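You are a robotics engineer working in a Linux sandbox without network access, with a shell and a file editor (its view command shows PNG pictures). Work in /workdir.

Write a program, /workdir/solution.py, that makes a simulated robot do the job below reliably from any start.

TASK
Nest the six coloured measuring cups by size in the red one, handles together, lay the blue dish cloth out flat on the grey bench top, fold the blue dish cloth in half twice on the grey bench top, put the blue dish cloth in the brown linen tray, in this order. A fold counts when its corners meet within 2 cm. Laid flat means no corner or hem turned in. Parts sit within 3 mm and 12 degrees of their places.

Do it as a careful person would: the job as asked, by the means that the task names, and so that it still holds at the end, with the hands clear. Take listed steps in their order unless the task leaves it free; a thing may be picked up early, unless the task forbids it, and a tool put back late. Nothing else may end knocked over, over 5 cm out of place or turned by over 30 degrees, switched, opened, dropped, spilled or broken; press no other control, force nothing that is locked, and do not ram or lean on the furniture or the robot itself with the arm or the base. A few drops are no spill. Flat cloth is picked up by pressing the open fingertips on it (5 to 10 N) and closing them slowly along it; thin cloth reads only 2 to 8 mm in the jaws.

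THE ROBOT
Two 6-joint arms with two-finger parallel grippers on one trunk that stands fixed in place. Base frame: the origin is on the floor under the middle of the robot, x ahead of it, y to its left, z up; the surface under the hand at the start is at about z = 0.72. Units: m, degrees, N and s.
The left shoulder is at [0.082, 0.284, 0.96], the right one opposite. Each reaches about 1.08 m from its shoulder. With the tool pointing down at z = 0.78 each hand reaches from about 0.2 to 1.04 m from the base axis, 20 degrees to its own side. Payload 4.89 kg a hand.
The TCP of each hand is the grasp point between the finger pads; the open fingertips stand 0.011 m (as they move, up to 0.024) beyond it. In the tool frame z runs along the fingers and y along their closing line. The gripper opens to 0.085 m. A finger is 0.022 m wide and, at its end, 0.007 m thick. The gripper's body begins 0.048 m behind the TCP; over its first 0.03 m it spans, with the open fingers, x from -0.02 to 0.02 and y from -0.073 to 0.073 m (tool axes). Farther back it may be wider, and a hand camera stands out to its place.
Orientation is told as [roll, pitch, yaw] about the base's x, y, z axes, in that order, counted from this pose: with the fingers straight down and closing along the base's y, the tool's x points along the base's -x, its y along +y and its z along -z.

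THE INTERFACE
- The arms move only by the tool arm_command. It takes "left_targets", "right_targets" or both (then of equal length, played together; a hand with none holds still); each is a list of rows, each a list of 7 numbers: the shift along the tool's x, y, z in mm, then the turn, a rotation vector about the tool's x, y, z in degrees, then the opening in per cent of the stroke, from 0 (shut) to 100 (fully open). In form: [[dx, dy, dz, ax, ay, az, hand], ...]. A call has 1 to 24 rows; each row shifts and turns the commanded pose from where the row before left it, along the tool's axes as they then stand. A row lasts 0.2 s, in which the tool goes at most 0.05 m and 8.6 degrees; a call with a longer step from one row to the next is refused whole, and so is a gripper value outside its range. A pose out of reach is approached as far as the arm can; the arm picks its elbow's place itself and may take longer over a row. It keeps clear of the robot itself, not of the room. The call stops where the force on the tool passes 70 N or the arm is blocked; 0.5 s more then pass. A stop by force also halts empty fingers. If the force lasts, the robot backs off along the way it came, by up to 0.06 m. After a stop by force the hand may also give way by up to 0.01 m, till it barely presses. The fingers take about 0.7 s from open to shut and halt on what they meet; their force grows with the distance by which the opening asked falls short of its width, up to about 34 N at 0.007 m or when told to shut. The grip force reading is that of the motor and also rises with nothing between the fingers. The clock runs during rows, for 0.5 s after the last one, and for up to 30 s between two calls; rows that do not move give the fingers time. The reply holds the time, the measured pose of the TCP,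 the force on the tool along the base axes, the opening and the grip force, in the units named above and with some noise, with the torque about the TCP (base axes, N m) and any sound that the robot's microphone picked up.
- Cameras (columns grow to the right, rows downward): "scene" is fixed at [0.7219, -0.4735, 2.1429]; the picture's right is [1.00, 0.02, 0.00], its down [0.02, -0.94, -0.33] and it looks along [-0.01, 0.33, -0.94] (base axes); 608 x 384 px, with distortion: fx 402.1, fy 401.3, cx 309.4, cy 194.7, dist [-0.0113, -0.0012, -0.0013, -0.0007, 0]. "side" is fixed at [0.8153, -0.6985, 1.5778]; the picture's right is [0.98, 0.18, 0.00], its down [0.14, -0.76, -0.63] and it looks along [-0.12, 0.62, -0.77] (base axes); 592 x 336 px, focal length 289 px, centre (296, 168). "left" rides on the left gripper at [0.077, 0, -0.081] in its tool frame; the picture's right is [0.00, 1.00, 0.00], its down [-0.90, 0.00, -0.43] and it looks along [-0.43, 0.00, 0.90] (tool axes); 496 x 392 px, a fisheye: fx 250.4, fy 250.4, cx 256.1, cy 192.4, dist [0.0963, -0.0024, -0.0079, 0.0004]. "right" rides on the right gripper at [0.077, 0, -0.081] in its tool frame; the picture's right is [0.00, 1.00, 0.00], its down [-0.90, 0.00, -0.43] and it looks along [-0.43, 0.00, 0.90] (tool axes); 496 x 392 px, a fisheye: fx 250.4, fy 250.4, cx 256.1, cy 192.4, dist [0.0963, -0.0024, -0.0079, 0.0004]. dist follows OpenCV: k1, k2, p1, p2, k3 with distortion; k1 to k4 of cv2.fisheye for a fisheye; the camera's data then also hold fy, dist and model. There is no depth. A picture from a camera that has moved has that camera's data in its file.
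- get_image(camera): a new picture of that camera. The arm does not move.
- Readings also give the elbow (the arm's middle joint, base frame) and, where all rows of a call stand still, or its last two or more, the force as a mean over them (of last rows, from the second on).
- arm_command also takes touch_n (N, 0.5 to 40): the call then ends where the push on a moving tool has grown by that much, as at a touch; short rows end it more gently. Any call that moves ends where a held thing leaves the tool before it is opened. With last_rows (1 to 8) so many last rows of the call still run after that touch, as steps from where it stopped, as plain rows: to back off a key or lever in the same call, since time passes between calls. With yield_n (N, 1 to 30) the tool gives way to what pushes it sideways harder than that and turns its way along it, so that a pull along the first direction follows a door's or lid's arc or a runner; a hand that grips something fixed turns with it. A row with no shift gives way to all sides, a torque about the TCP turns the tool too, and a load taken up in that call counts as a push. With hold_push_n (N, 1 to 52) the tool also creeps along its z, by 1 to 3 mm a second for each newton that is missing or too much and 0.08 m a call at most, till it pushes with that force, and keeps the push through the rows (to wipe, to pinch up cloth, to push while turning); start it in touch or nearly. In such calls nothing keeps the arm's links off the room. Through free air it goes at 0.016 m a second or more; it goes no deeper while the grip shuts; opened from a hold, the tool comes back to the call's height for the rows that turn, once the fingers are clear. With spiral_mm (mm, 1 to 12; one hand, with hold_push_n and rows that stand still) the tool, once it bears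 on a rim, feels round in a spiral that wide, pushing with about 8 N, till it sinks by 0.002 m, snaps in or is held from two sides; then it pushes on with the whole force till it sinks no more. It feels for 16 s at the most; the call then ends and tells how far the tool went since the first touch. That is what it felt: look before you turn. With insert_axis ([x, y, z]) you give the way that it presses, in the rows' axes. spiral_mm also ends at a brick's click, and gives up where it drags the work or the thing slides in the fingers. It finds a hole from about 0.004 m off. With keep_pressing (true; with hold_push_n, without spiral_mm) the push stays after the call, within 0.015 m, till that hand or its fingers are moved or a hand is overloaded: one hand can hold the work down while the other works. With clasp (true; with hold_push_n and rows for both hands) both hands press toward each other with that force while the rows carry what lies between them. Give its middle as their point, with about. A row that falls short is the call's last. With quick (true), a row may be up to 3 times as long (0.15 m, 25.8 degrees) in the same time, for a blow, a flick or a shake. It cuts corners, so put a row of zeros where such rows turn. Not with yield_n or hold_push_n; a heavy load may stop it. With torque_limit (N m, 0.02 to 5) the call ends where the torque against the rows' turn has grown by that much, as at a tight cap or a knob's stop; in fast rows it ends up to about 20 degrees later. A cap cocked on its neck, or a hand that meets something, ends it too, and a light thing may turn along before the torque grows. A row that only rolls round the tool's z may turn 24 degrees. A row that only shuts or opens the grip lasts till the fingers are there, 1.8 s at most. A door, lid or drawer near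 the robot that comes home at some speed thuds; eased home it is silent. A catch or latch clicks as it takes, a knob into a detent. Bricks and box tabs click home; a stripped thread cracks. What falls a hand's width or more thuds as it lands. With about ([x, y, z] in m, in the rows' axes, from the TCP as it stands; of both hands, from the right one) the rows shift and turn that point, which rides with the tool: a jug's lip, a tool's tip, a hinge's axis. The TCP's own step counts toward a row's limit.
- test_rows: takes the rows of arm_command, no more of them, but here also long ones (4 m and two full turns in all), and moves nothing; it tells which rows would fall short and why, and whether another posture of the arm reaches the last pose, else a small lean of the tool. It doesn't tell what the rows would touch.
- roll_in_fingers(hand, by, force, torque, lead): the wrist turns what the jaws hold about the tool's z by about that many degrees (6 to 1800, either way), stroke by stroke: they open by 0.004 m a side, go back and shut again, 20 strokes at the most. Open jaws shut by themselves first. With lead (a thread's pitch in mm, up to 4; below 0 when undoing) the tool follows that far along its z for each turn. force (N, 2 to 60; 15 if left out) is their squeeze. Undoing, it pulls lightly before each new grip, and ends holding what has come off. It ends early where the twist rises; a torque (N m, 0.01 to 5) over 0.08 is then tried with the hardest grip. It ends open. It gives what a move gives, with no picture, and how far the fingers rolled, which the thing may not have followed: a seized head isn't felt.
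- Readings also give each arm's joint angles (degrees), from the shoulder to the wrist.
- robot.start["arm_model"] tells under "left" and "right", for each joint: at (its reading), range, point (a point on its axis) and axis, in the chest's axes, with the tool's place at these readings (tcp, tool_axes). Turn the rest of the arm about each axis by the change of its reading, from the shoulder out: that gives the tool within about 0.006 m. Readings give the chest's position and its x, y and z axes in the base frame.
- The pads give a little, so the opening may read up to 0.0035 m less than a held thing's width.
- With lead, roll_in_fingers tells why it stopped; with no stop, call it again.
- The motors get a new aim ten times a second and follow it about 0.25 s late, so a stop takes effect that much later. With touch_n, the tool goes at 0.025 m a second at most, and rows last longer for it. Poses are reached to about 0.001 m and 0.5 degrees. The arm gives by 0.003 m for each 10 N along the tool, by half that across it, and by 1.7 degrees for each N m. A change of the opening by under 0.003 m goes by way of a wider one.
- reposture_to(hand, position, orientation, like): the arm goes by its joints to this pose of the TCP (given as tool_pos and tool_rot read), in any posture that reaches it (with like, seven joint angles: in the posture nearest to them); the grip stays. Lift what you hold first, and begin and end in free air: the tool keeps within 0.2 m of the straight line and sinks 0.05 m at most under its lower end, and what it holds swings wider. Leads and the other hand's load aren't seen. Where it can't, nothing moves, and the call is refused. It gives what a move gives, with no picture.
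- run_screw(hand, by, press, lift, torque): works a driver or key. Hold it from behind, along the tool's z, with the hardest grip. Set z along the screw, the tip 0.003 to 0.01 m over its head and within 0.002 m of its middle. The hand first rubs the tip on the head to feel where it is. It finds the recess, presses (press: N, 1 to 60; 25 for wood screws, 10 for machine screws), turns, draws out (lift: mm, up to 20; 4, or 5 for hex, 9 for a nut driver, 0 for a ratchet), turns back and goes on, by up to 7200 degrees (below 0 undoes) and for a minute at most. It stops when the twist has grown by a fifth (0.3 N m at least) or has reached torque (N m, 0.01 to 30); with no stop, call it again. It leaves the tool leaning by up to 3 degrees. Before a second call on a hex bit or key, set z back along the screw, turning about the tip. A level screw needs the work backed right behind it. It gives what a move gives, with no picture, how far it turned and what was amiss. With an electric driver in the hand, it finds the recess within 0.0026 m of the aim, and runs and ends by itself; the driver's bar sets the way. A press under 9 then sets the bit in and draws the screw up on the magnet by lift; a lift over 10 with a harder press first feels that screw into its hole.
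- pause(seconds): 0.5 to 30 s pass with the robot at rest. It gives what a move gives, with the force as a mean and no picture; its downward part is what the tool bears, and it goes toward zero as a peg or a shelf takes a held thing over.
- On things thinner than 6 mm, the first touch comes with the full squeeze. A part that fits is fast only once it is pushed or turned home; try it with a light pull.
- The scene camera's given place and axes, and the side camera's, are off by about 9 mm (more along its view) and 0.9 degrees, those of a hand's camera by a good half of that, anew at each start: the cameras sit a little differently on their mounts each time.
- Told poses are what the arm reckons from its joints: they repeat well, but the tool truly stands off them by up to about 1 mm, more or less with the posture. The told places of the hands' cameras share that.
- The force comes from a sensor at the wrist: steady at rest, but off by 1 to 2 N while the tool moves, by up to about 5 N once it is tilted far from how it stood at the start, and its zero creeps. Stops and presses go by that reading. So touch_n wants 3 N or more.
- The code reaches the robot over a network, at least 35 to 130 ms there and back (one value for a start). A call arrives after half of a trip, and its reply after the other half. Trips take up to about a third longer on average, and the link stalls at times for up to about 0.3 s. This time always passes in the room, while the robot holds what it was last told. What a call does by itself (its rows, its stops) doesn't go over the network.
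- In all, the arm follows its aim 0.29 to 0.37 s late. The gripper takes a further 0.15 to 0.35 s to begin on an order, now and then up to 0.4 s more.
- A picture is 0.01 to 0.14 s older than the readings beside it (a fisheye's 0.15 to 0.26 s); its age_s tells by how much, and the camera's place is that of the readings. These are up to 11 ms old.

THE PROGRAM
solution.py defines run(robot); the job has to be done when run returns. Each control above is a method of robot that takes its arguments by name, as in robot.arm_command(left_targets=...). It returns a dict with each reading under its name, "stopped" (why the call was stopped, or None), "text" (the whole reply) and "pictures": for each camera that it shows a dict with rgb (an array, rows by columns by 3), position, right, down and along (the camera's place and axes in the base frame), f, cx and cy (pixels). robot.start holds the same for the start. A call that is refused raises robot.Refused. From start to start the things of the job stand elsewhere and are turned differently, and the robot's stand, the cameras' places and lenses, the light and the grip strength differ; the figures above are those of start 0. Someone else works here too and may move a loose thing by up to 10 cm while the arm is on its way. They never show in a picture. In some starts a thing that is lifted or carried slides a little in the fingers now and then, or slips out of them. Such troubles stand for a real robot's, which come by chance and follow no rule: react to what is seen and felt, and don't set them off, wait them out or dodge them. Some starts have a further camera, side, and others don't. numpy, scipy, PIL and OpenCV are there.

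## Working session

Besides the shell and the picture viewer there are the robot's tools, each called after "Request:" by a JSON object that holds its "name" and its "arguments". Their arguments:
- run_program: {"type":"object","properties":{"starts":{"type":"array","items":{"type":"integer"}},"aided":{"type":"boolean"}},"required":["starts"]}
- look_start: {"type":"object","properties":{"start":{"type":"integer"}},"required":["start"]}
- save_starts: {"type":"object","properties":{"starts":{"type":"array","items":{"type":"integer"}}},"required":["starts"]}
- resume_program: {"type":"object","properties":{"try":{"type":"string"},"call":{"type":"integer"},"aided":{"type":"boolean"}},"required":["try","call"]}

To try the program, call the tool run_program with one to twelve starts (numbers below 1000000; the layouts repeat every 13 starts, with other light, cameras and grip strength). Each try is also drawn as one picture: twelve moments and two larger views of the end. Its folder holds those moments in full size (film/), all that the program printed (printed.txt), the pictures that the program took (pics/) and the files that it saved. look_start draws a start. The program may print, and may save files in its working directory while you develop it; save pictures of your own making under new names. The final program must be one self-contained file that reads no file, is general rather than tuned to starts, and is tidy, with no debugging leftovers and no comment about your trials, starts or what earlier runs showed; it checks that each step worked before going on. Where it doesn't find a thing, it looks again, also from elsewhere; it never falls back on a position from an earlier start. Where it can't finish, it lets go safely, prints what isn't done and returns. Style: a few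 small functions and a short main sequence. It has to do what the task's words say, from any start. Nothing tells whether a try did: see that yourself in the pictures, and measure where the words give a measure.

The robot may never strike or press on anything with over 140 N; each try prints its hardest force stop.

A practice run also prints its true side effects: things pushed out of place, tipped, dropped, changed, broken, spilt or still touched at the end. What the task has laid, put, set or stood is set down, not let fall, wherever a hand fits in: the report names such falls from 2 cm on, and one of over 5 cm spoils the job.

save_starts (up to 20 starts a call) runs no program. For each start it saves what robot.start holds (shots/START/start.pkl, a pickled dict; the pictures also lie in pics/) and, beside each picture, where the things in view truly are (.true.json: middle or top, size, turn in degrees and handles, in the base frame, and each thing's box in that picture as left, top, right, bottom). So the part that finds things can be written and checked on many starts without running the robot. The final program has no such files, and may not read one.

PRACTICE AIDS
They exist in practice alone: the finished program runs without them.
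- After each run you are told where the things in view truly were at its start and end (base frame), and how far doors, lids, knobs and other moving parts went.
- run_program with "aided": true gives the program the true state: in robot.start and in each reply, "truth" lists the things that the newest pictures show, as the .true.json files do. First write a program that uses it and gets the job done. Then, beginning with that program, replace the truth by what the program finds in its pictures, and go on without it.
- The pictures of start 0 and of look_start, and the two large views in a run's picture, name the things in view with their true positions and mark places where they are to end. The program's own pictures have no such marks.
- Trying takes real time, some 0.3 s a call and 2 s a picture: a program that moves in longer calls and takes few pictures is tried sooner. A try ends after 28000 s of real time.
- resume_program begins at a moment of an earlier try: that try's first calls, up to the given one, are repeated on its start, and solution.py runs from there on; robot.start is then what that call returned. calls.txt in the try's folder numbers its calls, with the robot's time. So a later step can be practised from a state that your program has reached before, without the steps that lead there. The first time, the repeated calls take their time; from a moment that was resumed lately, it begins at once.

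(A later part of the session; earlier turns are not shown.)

```bash
cd /workdir && cat src/calib.py src/eyes.py src/bench.py src/cloth_see.py
```

```text
CAMERA_AT = np.array([0.077, 0.0, -0.081])
CAMERA_AXES = Rot.from_euler("xz", [-25.5, 90], degrees=True).as_matrix()
PAD_EDGES = [((11, 44.6, 8.9), (11, 48.6, 8.9), (0, 0, -1), 4),       # ends (mm, tool frame), inward, points
             ((6, 42.75, 11.1), (-6, 42.75, 11.1), (0, 1, 0), 6),
             ((-9.6, 42.6, 4), (-9.7, 42.6, -20), (1, 0, 0), 10),
             ((11, 50, 7.5), (11, 50, 5.5), (0, -1, 0), 3)]


def mounted(pos, rot, mount):
    """Place and axes of a hand camera for a tool pose and the camera's offset on its mount."""
    return pos + rot @ (CAMERA_AT + mount[:3]), rot @ Rot.from_rotvec(mount[3:]).as_matrix() @ CAMERA_AXES


def value_at(image, uv):
    return ndimage.map_coordinates(image, [uv[..., 1], uv[..., 0]], order=1, mode="nearest")


def pad_outline():
    """Points on the outline of the open finger pads, with the directions along it and into the pad."""
    points, along, inward = [], [], []
    for side in (np.array([1, 1, 1]), np.array([1, -1, 1])):
        for a, b, inside, count in PAD_EDGES:
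            points.append(np.linspace(a, b, count) * side / 1000)
            along.append(np.tile(unit(np.subtract(b, a)) * side, (count, 1)))
            inward.append(np.tile(inside * side, (count, 1)))
    return np.vstack(points), np.vstack(along), np.vstack(inward)


def edge_normals(view, points, along, inward):
    """Pixels of outline points, and the picture directions that lead outward across the outline."""
    uv = view.pixels(points)
    tangent = view.pixels(points + 1e-4 * along) - uv
    normal = tangent[:, ::-1] * [1, -1] / np.maximum(np.linalg.norm(tangent, axis=1, keepdims=True), 1e-12)
    inside = view.pixels(points + 1e-4 * inward) - uv
    return uv, -normal * np.sign(np.sum(normal * inside, axis=1, keepdims=True))


def find_mount(picture):
    """A hand camera's offset on its mount (shift, turn) from where the open fingers show, and the misfit."""
    view = View(picture)
    light = cv2.GaussianBlur(view.rgb.max(axis=2).astype(np.float32), (0, 0), 0.8)
    pads = pad_outline()

    def outline(mount):
        view.pos, view.axes = mounted(np.zeros(3), np.eye(3), mount)
        return edge_normals(view, *pads)

    def contrast(mount):
        uv, normal = outline(mount)
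        ratio = (value_at(light, uv + 2.5 * normal) + 5) / (value_at(light, uv - 2.5 * normal) + 5)
        return np.log(ratio).clip(-1, 0.7).sum()

    span = np.arange(-0.012, 0.0121, 0.0015)
    mount = max((np.array([x, y, 1.4 * z, 0, 0, 0]) for x in span for y in span for z in span[::2]), key=contrast)
    steps = np.arange(-4, 4.1, 0.25)
    for _ in range(4):
        uv, normal = outline(mount)
        slope = np.gradient(value_at(light, uv[:, None] + steps[:, None] * normal[:, None]), axis=1)
        slope = np.maximum(slope - 0.5 * slope.max(axis=1, keepdims=True), 1e-9)
        seen = uv + normal * (slope @ steps / slope.sum(axis=1))[:, None]
        mount, left = solve(lambda m: np.sum((outline(m)[0] - seen) * normal, axis=1), mount, 0.4,
                            prior=(np.zeros(6), np.repeat([80.0, 100.0], 3)))
    return mount, np.mean(np.abs(left))


PARK = {"left": np.array([0.52, 0.40, 1.0]), "right": np.array([0.52, -0.40, 1.0])}
SIGHT = np.array([-0.14, 0.0, 0.99])   # the middle of what a hand camera sees past its fingers, in tool axes


def other(hand):
    return HANDS[hand == "left"]


class Rig(Arms):
    """The arms with their hand cameras."""

    def __init__(self, robot):
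        super().__init__(robot)
        self.mount = {h: find_mount(robot.start["pictures"][h]) for h in HANDS}

    def view(self, hand):
        """A new picture of a hand's camera, placed by the best mount found so far."""
        picture = self.picture(hand)
        if self.mount[hand][1] > 0.22 and self.width(hand) > STROKE - 0.0003:
            self.mount[hand] = min(self.mount[hand], find_mount(picture), key=lambda found: found[1])
        view = View(picture)
        view.pos, view.axes = mounted(self.pos(hand), self.rot(hand), self.mount[hand][0])
        return view

    def look(self, hand, target, distance, yaw=0.0, park=True):
        """Looks at a point from as straight above as the arm reaches; the other hand gets out of the way."""
        axis = np.cross(unit(level(target - ARM_BASE[hand])), UP)
        roll = wrist_roll(hand, target, down(yaw))
        yaw -= np.sign(roll) * max(abs(roll) - FULL_ROLL + 20, 0)
        for lean in range(0, 50, 2):
            rot = turn(axis, lean) @ down(yaw) @ turn([0, 1, 0], 8)
            pos = target - rot @ (distance * SIGHT + CAMERA_AT)
            if reaches(hand, pos, rot):
                break
        paths = {hand: [(pos, rot, None)] + STILL * 2}
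        if park:
            paths[other(hand)] = [(PARK[other(hand)], down(), None)]
        self.move(paths)
        return self.view(hand)


BENCH_Z = 0.72
TRAY_SIDE, TRAY_WALL, TRAY_FLOOR = 0.22, 0.03, 0.005
BOARD_HALF, BOARD_HEIGHT = 0.17, 0.012
Tray = namedtuple("Tray", "middle yaw")


def bench_grid(xs, ys, height=0.0, cell=0.002):
    x, y = np.meshgrid(np.arange(*xs, cell), np.arange(*ys, cell), indexing="ij")
    return np.stack([x, y, np.full(x.shape, BENCH_Z + height)], axis=-1)


def find_edge(colours):
    """The x of the bench top's near edge, or None: a sharp step between two grey bands, all along the picture."""
    grid = bench_grid((0.28, 0.68), (-0.42, 0.1))
    strips = np.log(cv2.blur(colours.view.sample(grid, colours.rgb), (15, 1)) + 1)
    grey = ndimage.minimum_filter1d(colours.view.sample(grid, (colours.vivid < 0.25).astype(np.float32)), 21, axis=0)
    bands = ndimage.median_filter(strips, (9, 1, 1))
    sharp = np.linalg.norm(strips[9:-5] - strips[5:-9], axis=2)
    lasting = np.linalg.norm(bands[14:] - bands[:-14], axis=2)
    clear = np.percentile(np.minimum(sharp, 1.2 * lasting) * grey[7:-7], 45, axis=1)
    return grid[7 + clear.argmax(), 0, 0] + 0.004 if clear.max() > 0.04 else None


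def wooden_patches(colours, edge, height):
    """The brown patches on the bench, each as its points at that height."""
    grid = bench_grid((edge + 0.01, edge + 0.62), (-0.68, 0.55), height)
    brown = colours.view.sample(grid, colours.like(25, 26, 0.22).astype(np.float32)) > 0.5
    labels, count = ndimage.label(ndimage.binary_fill_holes(cv2.morphologyEx(brown.astype(np.uint8), cv2.MORPH_OPEN, np.ones((3, 3)))))
    return [grid[labels == label] for label in np.nonzero(np.bincount(labels.ravel()) > 4000)[0] if label]


def find_tray(colours, edge, limit):
    """The tray by its rim, right of y = limit, or None. The far sides count: the near ones show with their wall."""
    for points in sorted(wooden_patches(colours, edge, TRAY_WALL), key=lambda patch: patch[:, 1].mean()):
        _, sides, angle = cv2.minAreaRect(points[:, :2].astype(np.float32))
        if points[:, 1].mean() < limit and all(-0.015 < side - TRAY_SIDE < 0.035 for side in sides):
            yaw = wrap(4 * angle) / 4
            middle = (BENCH_Z + TRAY_FLOOR) * UP
            for axis in (heading(yaw), heading(yaw + 90)):
                low, high = np.min(points @ axis), np.max(points @ axis)
                share = ramp(colours.view.pos @ axis - (low + high) / 2, 0.3)
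                middle = middle + axis * (share * (low + TRAY_SIDE / 2) + (1 - share) * (high - TRAY_SIDE / 2))
            return Tray(middle, yaw)


def find_board(colours, edge, tray):
    """The middle of the board's side that faces the tray, or None."""
    for points in wooden_patches(colours, edge, 0):
        xs = np.unique(points[:, 0])
        if points[:, 1].min() > tray.middle[1] + TRAY_SIDE and xs[-1] - xs[0] > 1.8 * BOARD_HALF:
            ys = np.array([points[points[:, 0] == x, 1].min() for x in xs])
            return np.array([xs[0] + BOARD_HALF, np.percentile(ys, 25), BENCH_Z])


class Bench:
    """The bench top's near edge, the tray, and the lane for the cloth between the tray and the cups' board."""

    def __init__(self, rig):
        self.edge = self.tray = self.board = self.nest = None
        edges = []
        for aim in ((0.47, -0.15), (0.56, -0.08), (0.51, 0.0), (0.6, -0.2), (0.45, -0.3), (0.7, -0.1)):
            colours = Colours(rig.look("right", np.array([*aim, BENCH_Z]), 0.5))
            if (edge := find_edge(colours)) and not self.edge:
                self.edge = next((known for known in edges if abs(known - edge) < 0.01), None)
                edges.append(edge)
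            if self.edge and self.update(colours):
                return
        raise Stuck("the bench, its board and the tray can't be made out")

    def update(self, colours):
        """Takes over what this picture shows of the tray and the board; tells whether both are known."""
        self.tray = find_tray(colours, self.edge, 0 if self.board is None else self.board[1] - 0.1) or self.tray
        board = self.tray and find_board(colours, self.edge, self.tray)
        self.board = self.board if board is None else board
        return self.board is not None

    @property
    def cups(self):
        return self.board + [0.04, 0.2, 0.04]

    @property
    def lane(self):
        turned = np.radians(self.tray.yaw)
        return (self.board[1] + self.tray.middle[1] + TRAY_SIDE / 2 * (np.cos(turned) + abs(np.sin(turned)))) / 2

    def at(self, x, height=0.0):
        return np.array([x, self.lane, BENCH_Z + height])

    def room(self, pos, rot, gap):
        """How clear a hand at this pose is of the tray's wall, the cups and their board, and of the near edge."""
        fingers = finger_points(pos, rot, gap)
        balls = np.r_[np.c_[fingers, np.zeros(len(fingers))], np.c_[pos + HAND_BALLS[2:, :3] @ rot.T, HAND_BALLS[2:, 3]]]
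        off = np.abs((balls[:, :3] - self.tray.middle) @ turn(UP, self.tray.yaw))[:, :2].max(axis=1)
        tray = np.maximum(np.abs(off - TRAY_SIDE / 2 + 0.004) - 0.004, balls[:, 2] - BENCH_Z - TRAY_WALL)
        x, y, z = (balls[:, :3] - self.board).T
        board = np.max([np.abs(x) - BOARD_HALF, -y, z - BOARD_HEIGHT], axis=0)
        things = np.min([tray, board, cup_distance(self.nest, balls[:, :3]) - 0.005], axis=0)
        return min((things - balls[:, 3]).min(), fingers[::4, 0].min() - self.edge + 0.006)


SIDE = 0.333                           # the cloth's side
PERIOD, WHITE_HEM = 0.0393, 0.01       # of its stripes; the one along a hem is white, the opposite one blue
CELL = 0.002                           # grain of the top views
HEM_STEP = 0.015
Spot = namedtuple("Spot", "pos hems kind fit")         # on the cloth's outline; hems: along the stripes, then across them


def stripes(across):
    """How blue the cloth is at this distance from the hem that has a blue stripe."""
    return np.clip((0.0128 - np.abs((across + 0.0042 + PERIOD / 2) % PERIOD - PERIOD / 2)) / 0.004 + 0.5, 0, 1)


def blueness(rgb):
    """From 0 to 1 for each pixel: how much it has the blue of the cloth."""
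    logs = np.log(rgb.astype(np.float32) + 6)
    logs -= np.median(logs[::4, ::4].reshape(-1, 3) - logs[::4, ::4, 1].reshape(-1, 1), axis=0)
    tint = np.minimum(logs[..., 2] - logs[..., 0], 3.0 * (logs[..., 1] - logs[..., 0]))
    return np.clip((cv2.GaussianBlur(tint, (0, 0), 0.5) - 0.15) / 0.42, 0, 1)


def disc(radius):
    size = 2 * int(round(radius / CELL)) + 1
    return cv2.getStructuringElement(cv2.MORPH_ELLIPSE, (size, size))


class TopView:
    """The cloth as seen from straight above, on a grid round a point of the bench."""

    def __init__(self, view, middle, reach=0.32):
        count = int(reach / CELL)
        self.origin = np.asarray(middle, float) - [count * CELL, count * CELL, 0]
        self.points = self.place(np.stack(np.mgrid[:2 * count + 1, :2 * count + 1], -1))
        blue = view.sample(self.points, blueness(view.rgb))
        solid = cv2.morphologyEx((blue > 0.6).astype(np.uint8), cv2.MORPH_OPEN, np.ones((2, 2), np.uint8))
        labels, count = ndimage.label(cv2.morphologyEx(solid, cv2.MORPH_CLOSE, disc(0.014)))
        sizes = np.bincount(labels.ravel(), minlength=2)[1:]
        self.mask = ndimage.binary_fill_holes(labels == 1 + sizes.argmax())
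        self.blue = blue * cv2.dilate(self.mask.astype(np.uint8), disc(0.024))
        self.soft = cv2.GaussianBlur(self.blue, (0, 0), 0.6)
        self.area = self.mask.sum() * CELL ** 2
        self.body = self.points[self.mask]

    def place(self, cells):
        cells = np.asarray(cells, float)
        return self.origin + np.concatenate([cells * CELL, np.zeros_like(cells[..., :1])], -1)

    def at(self, points, image):
        return value_at(image, (np.asarray(points) - self.origin)[..., 1::-1] / CELL)


def weave(along, across, kind):
    """How blue the flat cloth is at these distances from the two hems of a corner."""
    inside = ramp(np.minimum(along, SIDE - along), 0.004) * ramp(np.minimum(across, SIDE - across), 0.004)
    return inside * stripes(SIDE - across if kind else across)


def corner_window(along, across):
    near = (np.minimum(along, across) > -0.028) & (np.maximum(along, across) < 0.075) & (along + across < 0.095)
    return near * (0.4 + (np.hypot(along, across) < 0.04))


def fit_patch(top, spot, run, window):
    """Fits a spot that lies this far along and across the stripes from its corner; a fit of 1 is perfect."""
    along, across = np.meshgrid(*[np.arange(-0.027, 0.075, CELL)] * 2)
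    weight = window(along, across)
    along, across, weight = (v[weight > 0] for v in (along, across, weight))
    blue = weave(along + run[0], across + run[1], spot.kind)

    def misfit(x):
        first, second = spot.hems @ turn(UP, -np.degrees(x[2]))
        return top.at(spot.pos + level(x) + along[:, None] * first + across[:, None] * second, top.soft) - blue

    x, left = solve(misfit, np.zeros(3), 0.5, (np.zeros(3), np.array([150.0, 150.0, 1.0])), rounds=6)
    return Spot(spot.pos + level(x), spot.hems @ turn(UP, -np.degrees(x[2])), spot.kind,
                1 - np.average(left ** 2, weights=weight) / 0.25)


def trace_hem(top, corner, hem):
    """Follows one hem from a corner for as long as it lies open on the bench; gives (length, spot) pairs."""
    def window(*offsets):
        return (np.abs(offsets[hem]) < 0.02) * (np.abs(offsets[1 - hem] - 0.014) < 0.03)

    spot, trace, misses = corner, [], 0
    for length in np.arange(HEM_STEP, SIDE - 0.01, HEM_STEP):
        ahead = spot._replace(pos=spot.pos + HEM_STEP * spot.hems[hem])
        spot = fit_patch(top, ahead, np.eye(2)[hem] * length, window)
        if spot.fit > 0.84 and spot.hems[hem] @ ahead.hems[hem] > 0.96:
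            trace.append((length, spot))
            misses = 0
        elif (misses := misses + 1) > 2:
            break
        else:
            spot = ahead
    return trace


def find_corners(top, least=0.8):
    """The corners that lie open on the bench, best first."""
    rows, cols = np.nonzero(top.mask)
    padded = np.pad(top.blue, 60)[rows.min():rows.max() + 121, cols.min():cols.max() + 121][::2, ::2]
    offsets = np.stack(np.mgrid[-22:23, -22:23], -1) * 2 * CELL
    scores, guesses = [], []
    for angle, kind, side in itertools.product(range(0, 360, 6), (0, 1), (90, -90)):
        hems = np.array([heading(angle), heading(angle + side)])
        along, across = np.moveaxis(offsets @ hems[:, :2].T, 2, 0)
        blue, weight = weave(along, across, kind).astype(np.float32), corner_window(along, across).astype(np.float32)
        error = (cv2.matchTemplate(padded ** 2, weight, cv2.TM_CCORR) + np.sum(weight * blue ** 2)
                 - 2 * cv2.matchTemplate(padded, weight * blue, cv2.TM_CCORR))
        scores.append(1 - error / weight.sum() / 0.25)
        guesses.append((hems, kind, 0))
    best, which = np.max(scores, axis=0), np.argmax(scores, axis=0)
    peaks = np.argwhere((best == ndimage.maximum_filter(best, 9)) & (best > least - 0.15))
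    rough = [Spot(top.place(2 * cell + [rows.min() - 16, cols.min() - 16]), *guesses[which[tuple(cell)]]) for cell in peaks]
    corners = []
    for corner in sorted((fit_patch(top, spot, (0, 0), corner_window) for spot in rough), key=lambda c: -c.fit):
        if corner.fit > least and all(np.linalg.norm(corner.pos - c.pos) > 0.05 for c in corners):
            corners.append(corner)
    return corners


def find_tips(top):
    """The points where the cloth's outline sticks out, as (place, direction into the cloth, bluntness)."""
    outline = max(cv2.findContours(top.mask.astype(np.uint8), cv2.RETR_EXTERNAL, cv2.CHAIN_APPROX_NONE)[0], key=len)
    cells = outline[:, 0, ::-1]
    window = disc(0.05).astype(np.float32)
    cover = cv2.filter2D(top.mask.astype(np.float32), -1, window / window.sum())[cells[:, 0], cells[:, 1]]
    tips = []
    for i in np.argsort(cover):
        place = top.place(cells[i])
        if cover[i] < 0.52 and all(np.linalg.norm(place - tip[0]) > 0.06 for tip in tips):
            near = top.body[np.linalg.norm(top.body - place, axis=1) < 0.055]
            tips.append((place, unit(near.mean(axis=0) - place), cover[i]))
    return tips


def closer_corner(view, corner):
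    """A corner as a close look shows it, or None; its fit now tells how much of the blue at its tip lies in place."""
    def window(along, across):
        return (np.minimum(along, across) > -0.01) * (np.maximum(along, across) < 0.045) * (np.maximum(along, across) > 0.02)

    top = TopView(view, corner.pos, 0.12)
    for spot in find_corners(top) if top.area > 0.002 else []:
        if np.linalg.norm(spot.pos - corner.pos) < 0.03 and spot.hems[0] @ corner.hems[0] > 0.9:
            spot = fit_patch(top, spot, (0, 0), window)
            tip = np.array([[0.0025, 0.0025], [0.004, 0.0025], [0.006, 0.0025]]) + [0, (WHITE_HEM - 0.0005) * spot.kind]
            return spot._replace(fit=view.sample((spot.pos + tip @ spot.hems)[None], blueness(view.rgb)).mean())


def see_cloth(rig, bench, aim):
    """A top view of the cloth, from over the place where it is expected or else from over where it shows."""
    detours = [bench.at(bench.edge + 0.2), bench.tray.middle, bench.at(bench.edge + 0.45), bench.cups]
    for _ in range(8):
        aim = level(aim) + (BENCH_Z + 0.001) * UP
        view = rig.look("right", aim - [0.02, 0, 0], 0.5)
        top = TopView(view, aim)
        if top.area > 0.06 * SIDE ** 2:
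            middle = (top.body.min(axis=0) + top.body.max(axis=0)) / 2
            if np.linalg.norm(middle - aim) < 0.09:
                bench.update(Colours(view))
                return top
            aim = middle
        elif detours:
            aim = detours.pop(0)
    raise Stuck("the cloth is nowhere in sight")
```

```bash
cd /workdir && cat src/cloth_do.py
```

```text
# A pinch: where the fingers meet, the way from the outer to the inner finger, the gap to start from and, for a
# pinch that closes along a hem, the way that the cloth lies. A hold is two pinches with the cloth's length between.
Grip = namedtuple("Grip", "pos inward gap body")
Hold = namedtuple("Hold", "grips length worth hem")
ALONG, OUT, IN = 0, 1, -1              # two hands close along their line, or across it with the cameras out or in
CORNER_GAP, HEM_GAP = 0.05, 0.044
P = dict(a=0.012, b=0.012, gap=0.042, force=7, rows=8, taut=0.015, wider=0.004, rforce=6, inset=0.029, gap1=0.05, gap2=0.083, force2=12)


def tip_pose(place, rot, gap):
    """The TCP's position with the fingertips' lowest edge at a place."""
    return place + 0.011 * abs(rot[2, 0]) * UP - tip_reach(gap) * rot[:, 2]


def reached(hand, place, rot, gap):
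    """The waypoint that has the fingertips at a place, leaning forward as far as the arm needs."""
    for angle in range(0, 61, 2):
        tilted = turn([0, 1, 0], -angle) @ rot
        if stretch(hand, tip_pose(place, tilted, gap), tilted) < FULL_STRETCH:
            break
    return tip_pose(place, tilted, gap), tilted, gap


def pair(middle, yaw, span, facing, lean=0.0, gap=0.0, splay=18):
    """A waypoint for each hand, with the fingertips that far apart on a line across the heading yaw."""
    ahead, side = heading(yaw), heading(yaw + 90)
    splay = np.clip((0.22 - span) * 155, 0, splay) * abs(facing)
    return {h: reached(h, middle + OUTWARD[h] * span / 2 * side,
                       turn(side, -lean) @ turn(ahead, -OUTWARD[h] * splay) @ down(yaw - 90 * OUTWARD[h] * facing), gap)
            for h in HANDS}


def swing(start, yaw, end, span, facing, lean=0.0, gap=0.0):
    """The waypoints that take a pair from start, where it is turned by yaw, to end, where it is square to the bench."""
    return [pair(start + (end - start) * t, yaw * (1 - t), span, facing, lean * t * t, gap)
            for t in np.linspace(0, 1, 3 + int(abs(yaw) / 12))]


def together(points, hands=HANDS):
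    return {h: [p[h] for p in points] for h in hands}


def holding(rig):
    return [h for h in HANDS if rig.gap[h] < 0.001 and rig.width(h) > 0.0006]


def carry(rig, points, step, hands=HANDS):
    """Takes the cloth through these waypoints; tells whether the hands still have it."""
    return not rig.move(together(points, hands), step=step) and holding(rig) == list(hands)


def let_go(rig):
    """Opens the fingers and takes both hands up."""
    rig.move({h: [(None, None, HEM_GAP), *STILL, (rig.pos(h) + 0.09 * UP, None, None)] for h in HANDS}, step=0.03)


def corner_grip(corner, hem):
    along, body = corner.hems[hem], corner.hems[1 - hem]
    return Grip(corner.pos + (P['a'] + P['gap']) * along + P['b'] * body, along, P['gap'], body)


def edge_grip(place, inward):
    return Grip(place + P['inset'] * inward, inward, HEM_GAP, None)


def start_of(grip):
    """Where a pinch begins: a corner is drawn in towards the inner finger, which stays in place."""
    return grip.pos - grip.inward * grip.gap / 2 * (grip.body is not None)


def corner_holds(corners):
    """Holds on two corners that are the ends of one hem."""
    for (a, b), hem in itertools.product(itertools.combinations(corners, 2), (0, 1)):
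        way, span = unit(b.pos - a.pos), np.linalg.norm(b.pos - a.pos)
        if (0.27 < span < SIDE + 0.015 and min(a.hems[hem] @ way, -b.hems[hem] @ way) > 0.8
                and a.hems[1 - hem] @ b.hems[1 - hem] > 0.5 and (a.kind == b.kind) == (hem == 0)):
            yield Hold((corner_grip(a, hem), corner_grip(b, hem)), SIDE - 2 * (P['a'] + P['gap']) + P['taut'],
                       4 + 10 * (min(a.fit, 0.95) + min(b.fit, 0.95) - 1.9) + 25 * min(span - 0.315, 0), None)


def hem_holds(top, corners):
    """Holds on a corner and on a place farther along one of its hems."""
    for corner, hem in itertools.product(corners, (0, 1)):
        first = edge_grip(corner.pos + (P['inset'] - 0.015) * corner.hems[hem], corner.hems[1 - hem])
        for length, spot in trace_hem(top, corner, hem):
            yield Hold((first, edge_grip(spot.pos, spot.hems[1 - hem])), min(length - 0.02, 0.28),
                       1.2 + 6 * np.linalg.norm(spot.pos - corner.pos) + 14 * min(corner.fit - 0.95, 0), hem)


def tip_holds(top, corners):
    """Holds on two places where the outline sticks out."""
    tips = [(edge_grip(place, inward), 1.05 - bluntness) for place, inward, bluntness in find_tips(top)]
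    tips += [(edge_grip(c.pos, unit(c.hems.sum(axis=0))), c.fit) for c in corners]
    for (a, first), (b, second) in itertools.combinations(tips, 2):
        span = np.linalg.norm(a.pos - b.pos)
        yield Hold((a, b), 0.28, (first + second) / 2 + 3 * min(span, 0.24) - 4 * max(span - SIDE, 0), None)


def pinch_axes(hand, grip, yaw, bench):
    """The tool axes near a yaw with which a hand can make this pinch, the most upright first."""
    rot = down(yaw + wrap(2 * (bearing(grip.inward) + 90 - yaw)) / 2)
    for lean in (0, 8, -8, 16, -16, 24, -24):
        tilted = turn(grip.inward, lean) @ rot
        pos = tip_pose(start_of(grip), tilted, grip.gap)
        if reaches(hand, pos + 0.04 * UP, tilted) and bench.room(pos, tilted, grip.gap) > 0:
            yield abs(lean), (pos, tilted, grip.gap)


def plan_pinches(grips, yaw, facing, bench):
    """The poses from which both hands make their pinches, or None if they can't."""
    options = [list(pinch_axes(h, grips[h], yaw - 60 * OUTWARD[h] * facing, bench)) for h in HANDS]
    for left, right in sorted(itertools.product(*options), key=lambda both: both[0][0] + both[1][0]):
        poses = {"left": left[1], "right": right[1]}
        if room_between(poses) > 0.004:
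            return poses


Plan = namedtuple("Plan", "hold grips poses middle yaw span facing away")


def choose_plan(holds, bench, missed=(), last_hem=None, flip=False):
    """The most promising hold that the arms can take, rather not on the last hem or where pinches have missed."""
    ways = []
    for hold in holds:
        for left, right in itertools.permutations(hold.grips):
            yaw = wrap(bearing(left.pos - right.pos) - 90)
            behind = (left.inward + right.inward if left.body is None else left.body) @ heading(yaw) < 0
            again = (sum(np.linalg.norm(grip.pos - place) < 0.025 for grip in hold.grips for place in missed)
                     + (hold.hem is not None and hold.hem == last_hem))
            if abs(yaw) < 110 and np.linalg.norm(left.pos - right.pos) > 0.12 and not (flip and behind):
                ways.append((hold.worth + 0.3 * behind - abs(yaw) / 500 - 0.4 * again, hold, left, right, yaw, behind))
    for _, hold, left, right, yaw, behind in sorted(ways, key=lambda way: -way[0]):
        grips, facing = {"left": left, "right": right}, OUT if left.body is None else ALONG
        middle, span = (left.pos + right.pos) / 2, min(np.linalg.norm(left.pos - right.pos), hold.length)
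        poses = plan_pinches(grips, yaw, facing, bench)
        if poses and all(room_between(lifted) > 0 and all(reaches(h, *lifted[h][:2]) for h in HANDS)
                         for lifted in swing(middle + 0.18 * UP, yaw, bench.at(middle[0], 0.3), span, facing)):
            return Plan(hold, grips, poses, middle, yaw, span, facing, behind or facing == OUT)


def come_down(rig, poses):
    """Brings the open fingertips from above to just over these poses."""
    high = {h: (pos + 0.12 * UP, leaned(h, pos + 0.12 * UP, rot), gap) for h, (pos, rot, gap) in poses.items()}
    rig.move(together([high, *[{h: (pos + z * UP, rot, gap) for h, (pos, rot, gap) in poses.items()} for z in (0.04, 0.006)]], poses))


def pinch(rig, shifts, force=7):
    """Presses the open fingertips on the cloth and closes them, shifting each hand that far; tells whether all caught it."""
    n = P['rows']
    rig.move({h: STILL * 3 + [(rig.pos(h) + shift * np.clip((i - 1) / n, 0, 1), None, rig.gap[h] * max(1 - i / n, 0))
                              for i in range(1, n + 2)] + STILL * 2 for h, shift in shifts.items()}, hold_push_n=force)
    say('pinch', {h: (rig.width(h), round(rig.pos(h)[2], 4)) for h in shifts}, rig.now['time_s'], rig.now['stopped'])
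    REC['w'] = [rig.width(h) for h in HANDS]
    if holding(rig) == list(shifts):
        pressed = {h: [(rig.pos(h) + 0.004 * UP, None, None)] for h in shifts}
        rig.move({h: [(rig.pos(h) + 0.05 * UP, None, None)] + STILL for h in shifts}, step=0.02)
        REC['w2'] = [rig.width(h) for h in HANDS]
        if holding(rig) == list(shifts):
            return True
        rig.move(pressed)
    return False


def turn_in(rig, middle, yaw, facing, gap):
    """Takes both hands high over a place, and turns them there like a pair with that yaw."""
    over = middle + 0.2 * UP
    rig.move(together(swing(over, yaw, over + 0.05 * UP, 0.3, facing, gap=gap)[::-1]))


def pull_taut(rig, span, most):
    """Parts the hands until the cloth between them is taut; gives their distance."""
    if span < most - 0.005:
        before = rig.pos("left")[1] - rig.pos("right")[1]
        stopped = rig.move({h: [(rig.pos(h) + [0, OUTWARD[h] * (most - span) / 2, 0], None, None)] for h in HANDS},
                           step=0.003, touch_n=3)
        span += rig.pos("left")[1] - rig.pos("right")[1] - before - 0.012 * bool(stopped)
        say('taut', span, stopped)
    return span


def spread_open(rig):
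    """Opens the pinches while pressing lightly, so that the outer fingers smooth the corners out."""
    gap, side = P['gap'] + P['wider'], unit(level(rig.pos("left") - rig.pos("right")))
    rig.move({h: STILL * 2 + [(rig.pos(h) + side * OUTWARD[h] * gap / 2 * min((i - 1) / 6, 1), None, gap * min(i / 6, 1))
                              for i in range(1, 8)] for h in HANDS}, hold_push_n=P['rforce'])
    rig.move({h: [(rig.pos(h) + 0.09 * UP, None, None)] for h in HANDS})


def laying_path(plan, edge):
    """The x and height of the hands on the way from where the cloth hangs free to where it lies."""
    if plan.facing != ALONG:
        return [(edge + 0.08, 0.42), (edge - 0.05, 0.42), (edge - 0.05, 0.25), (edge + 0.12, 0.13), (edge + 0.39, 0.02)]
    if plan.away:
        far = max(edge + 0.335, 0.84)
        return [(edge + 0.05, 0.37), (edge - 0.04, 0.36), (edge - 0.04, 0.27), (edge + 0.12, 0.19), (far - 0.06, 0.05), (far, 0.006)]
    near = max(edge + 0.03, 0.5)
    return [(near + 0.38, 0.37), (near + 0.38, 0.34), (near + 0.08, 0.08), (near, 0.006)]


def haul(rig, bench):
    """Lets the cloth hang from the hand that has it, draws it out along the lane and lets it go."""
    for _ in range(3):
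        if hands := holding(rig):
            rig.move({h: [(rig.pos(h) + 0.1 * UP, None, None)] + ([] if h in hands else [(PARK[h], down(), HEM_GAP)]) for h in HANDS})
            span = np.linalg.norm(rig.pos("left") - rig.pos("right")) * (len(hands) - 1)
            path = ((0.06, 0.46), (0.2, 0.2), (0.46, 0.02))
            if carry(rig, [pair(bench.at(bench.edge + x, height), 0, span, OUT) for x, height in path], 0.04, hands):
                break
    let_go(rig)


def lay(rig, bench, plan):
    """Spans the pinched cloth between the hands, lets it hang and lays it along the lane; tells whether they kept it."""
    aside = (0.28 - plan.hold.length) / 2 * plan.facing * (1 if plan.grips["left"] is plan.hold.grips[0] else -1)
    path = [bench.at(*point) + [0, aside, 0] for point in laying_path(plan, bench.edge)]
    if not carry(rig, swing(plan.middle + 0.18 * UP, plan.yaw, path[0], plan.span - 0.005, plan.facing), 0.04):
        return False
    span = pull_taut(rig, plan.span - 0.005, plan.hold.length)
    return holding(rig) == list(HANDS) and carry(rig, [pair(point, 0, span, plan.facing) for point in path[1:]], 0.035)


def open_further(rig, bench, plan):
    """Carries out a plan; gives the places where pinches missed and those where the cloth was let go."""
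    turn_in(rig, plan.middle, plan.yaw, plan.facing, HEM_GAP)
    come_down(rig, plan.poses)
    if pinch(rig, {h: grip.pos - start_of(grip) for h, grip in plan.grips.items()}) and not lay(rig, bench, plan):
        haul(rig, bench)
        return [], []
    missed = [grip.pos for h, grip in plan.grips.items() if h not in holding(rig)]
    released = [level(rig.pos(h) + 0.024 * rig.rot(h)[:, 2]) + BENCH_Z * UP for h in HANDS if not missed]
    REC['done'] = not missed
    spread_open(rig) if plan.facing == ALONG else let_go(rig)
    return missed, released


def fetch(rig, bench, top, missed):
    """Takes the cloth with one hand, by a tip or else by its middle, and hauls it into the lane; gives where that missed."""
    middle = top.body[np.linalg.norm(top.body - top.body.mean(axis=0), axis=1).argmin()]
    grips = [edge_grip(place, inward) for place, inward, _ in find_tips(top)] + [Grip(middle, heading(yaw), 0.07, None) for yaw in (0, 90)]
    grips.sort(key=lambda grip: sum(np.linalg.norm(grip.pos - place) < 0.025 for place in missed))
    for grip, hand in itertools.product(grips, HANDS[::-1]):
        for _, pose in pinch_axes(hand, grip, -60 * OUTWARD[hand], bench):
            rig.move({h: [(PARK[h], down(), HEM_GAP)] for h in HANDS})
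            come_down(rig, {hand: pose})
            caught = pinch(rig, {hand: np.zeros(3)})
            say('FETCH', hand, grip.pos, caught)
            haul(rig, bench)
            return [] if caught else [grip.pos]
    raise Stuck("the cloth lies where no hand gets at it")


def open_ring(top, corners):
    """The four corners, in their order round the cloth, if it lies about open; else None."""
    if len(corners) >= 4 and top.area > 0.935 * SIDE ** 2:
        middle = np.mean([corner.pos for corner in corners[:4]], axis=0)
        ring = sorted(corners[:4], key=lambda corner: bearing(corner.pos - middle))
        if shortest_side(ring)[0] > SIDE - 0.036:
            return ring


def shortest_side(ring):
    return min(((np.linalg.norm(a.pos - b.pos), a, b) for a, b in zip(ring, ring[1:] + ring)), key=lambda side: side[0])


def sweep(rig, bench, corner):
    """Brushes outward just over a corner with shut fingers, which turns back a tip that lies curled on top."""
    inward, hand = unit(corner.hems.sum(axis=0)), HANDS[int(corner.pos[1] < bench.lane)]
    for _, (pos, rot, gap) in pinch_axes(hand, Grip(corner.pos, inward, 0.0, None), -45 * OUTWARD[hand], bench):
        rig.move({h: [(PARK[h], down(), None)] for h in HANDS})
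        come_down(rig, {hand: (pos + 0.045 * inward, rot, gap)})
        rig.move({hand: [(pos + 0.045 * inward + 0.002 * UP, None, None), (pos + 0.002 * UP, None, None)]}, step=0.006)
        rig.move({hand: STILL * 5}, hold_push_n=5)
        return let_go(rig)


def smooth(rig, bench, length, a, b):
    """Presses on two corners and draws them apart, which takes the waves out of the hem between them."""
    grips = []
    for corner, way in ((a, unit(b.pos - a.pos)), (b, unit(a.pos - b.pos))):
        body = corner.hems[np.abs(corner.hems @ way).argmin()]
        grips.append(Grip(corner.pos + 0.018 * way + 0.016 * body, way, 0.0, body))
    if plan := choose_plan([Hold(grips, 0.3, 0, None)], bench):
        turn_in(rig, plan.middle, plan.yaw, ALONG, 0.0)
        come_down(rig, plan.poses)
        rig.move({h: STILL * 4 + [(rig.pos(h) - (SIDE + 0.008 - length) / 2 * grip.inward, None, None)] + STILL
                  for h, grip in plan.grips.items()}, step=0.003, hold_push_n=5)
        say('smooth', length, rig.force('left'), rig.force('right'))
        let_go(rig)
        turn_in(rig, plan.middle, 0, ALONG, HEM_GAP)


def touch_up(rig, bench, ring):
    """Looks closely at the corners, sweeps their tips and smooths short hems; gives the corners as last seen, or None."""
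    for attempt in range(4):
        ring = [closer_corner(rig.look(HANDS[int(c.pos[1] < bench.lane)], c.pos + 0.02 * c.hems.sum(axis=0), 0.25), c) for c in ring]
        closed(rig, ring)
        if None in ring:
            return None
        curled = [corner for corner in ring if corner.fit < 0.5]
        if attempt == 3 or (attempt if curled else shortest_side(ring)[0] > SIDE - 0.009):
            return ring
        for corner in curled:
            sweep(rig, bench, corner)
        if not curled:
            smooth(rig, bench, *shortest_side(ring))


def lay_flat(rig, bench):
    """Hangs and lays the cloth, by ever better holds, till it lies flat; gives its corners."""
    missed, released, hem = [], [], None
    for _ in range(20):
        top = see_cloth(rig, bench, bench.at(bench.edge + 0.22))
        corners, tucked, plan = find_corners(top), [], None
        record(rig, top, corners)
        if ring := open_ring(top, corners):
            shown(top, corners, None, 'open')
            if ring := touch_up(rig, bench, ring):
                tucked = [corner.pos for corner in ring if corner.fit < 0.5]
                if not tucked and shortest_side(ring)[0] > SIDE - 0.015:
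                    return ring
            top = see_cloth(rig, bench, top.body.mean(axis=0))
            corners = find_corners(top)
        # A hem that has just been let go of may lie rolled over, and its fold then looks like the hem itself.
        corners = [c._replace(fit=c.fit - 0.05 * any(np.linalg.norm(c.pos - p) < 0.1 for p in released)) for c in corners]
        holds = list(hem_holds(top, corners))
        if tucked:                     # a tip under the cloth can be swept once the cloth is turned over
            plan = choose_plan([h for h in holds if all(np.linalg.norm(g.pos - tucked[0]) > 0.25 for g in h.grips)], bench, flip=True)
        plan = plan or choose_plan([*corner_holds(corners), *holds, *tip_holds(top, corners)], bench, missed, hem)
        shown(top, corners, plan, 'p')
        failed, released = open_further(rig, bench, plan) if plan else (fetch(rig, bench, top, missed), [])
        plan and recorded(plan)
        missed, hem = (missed + failed, hem) if failed else ([], plan and plan.hold.hem)
    raise Stuck("the cloth isn't laid flat")
```

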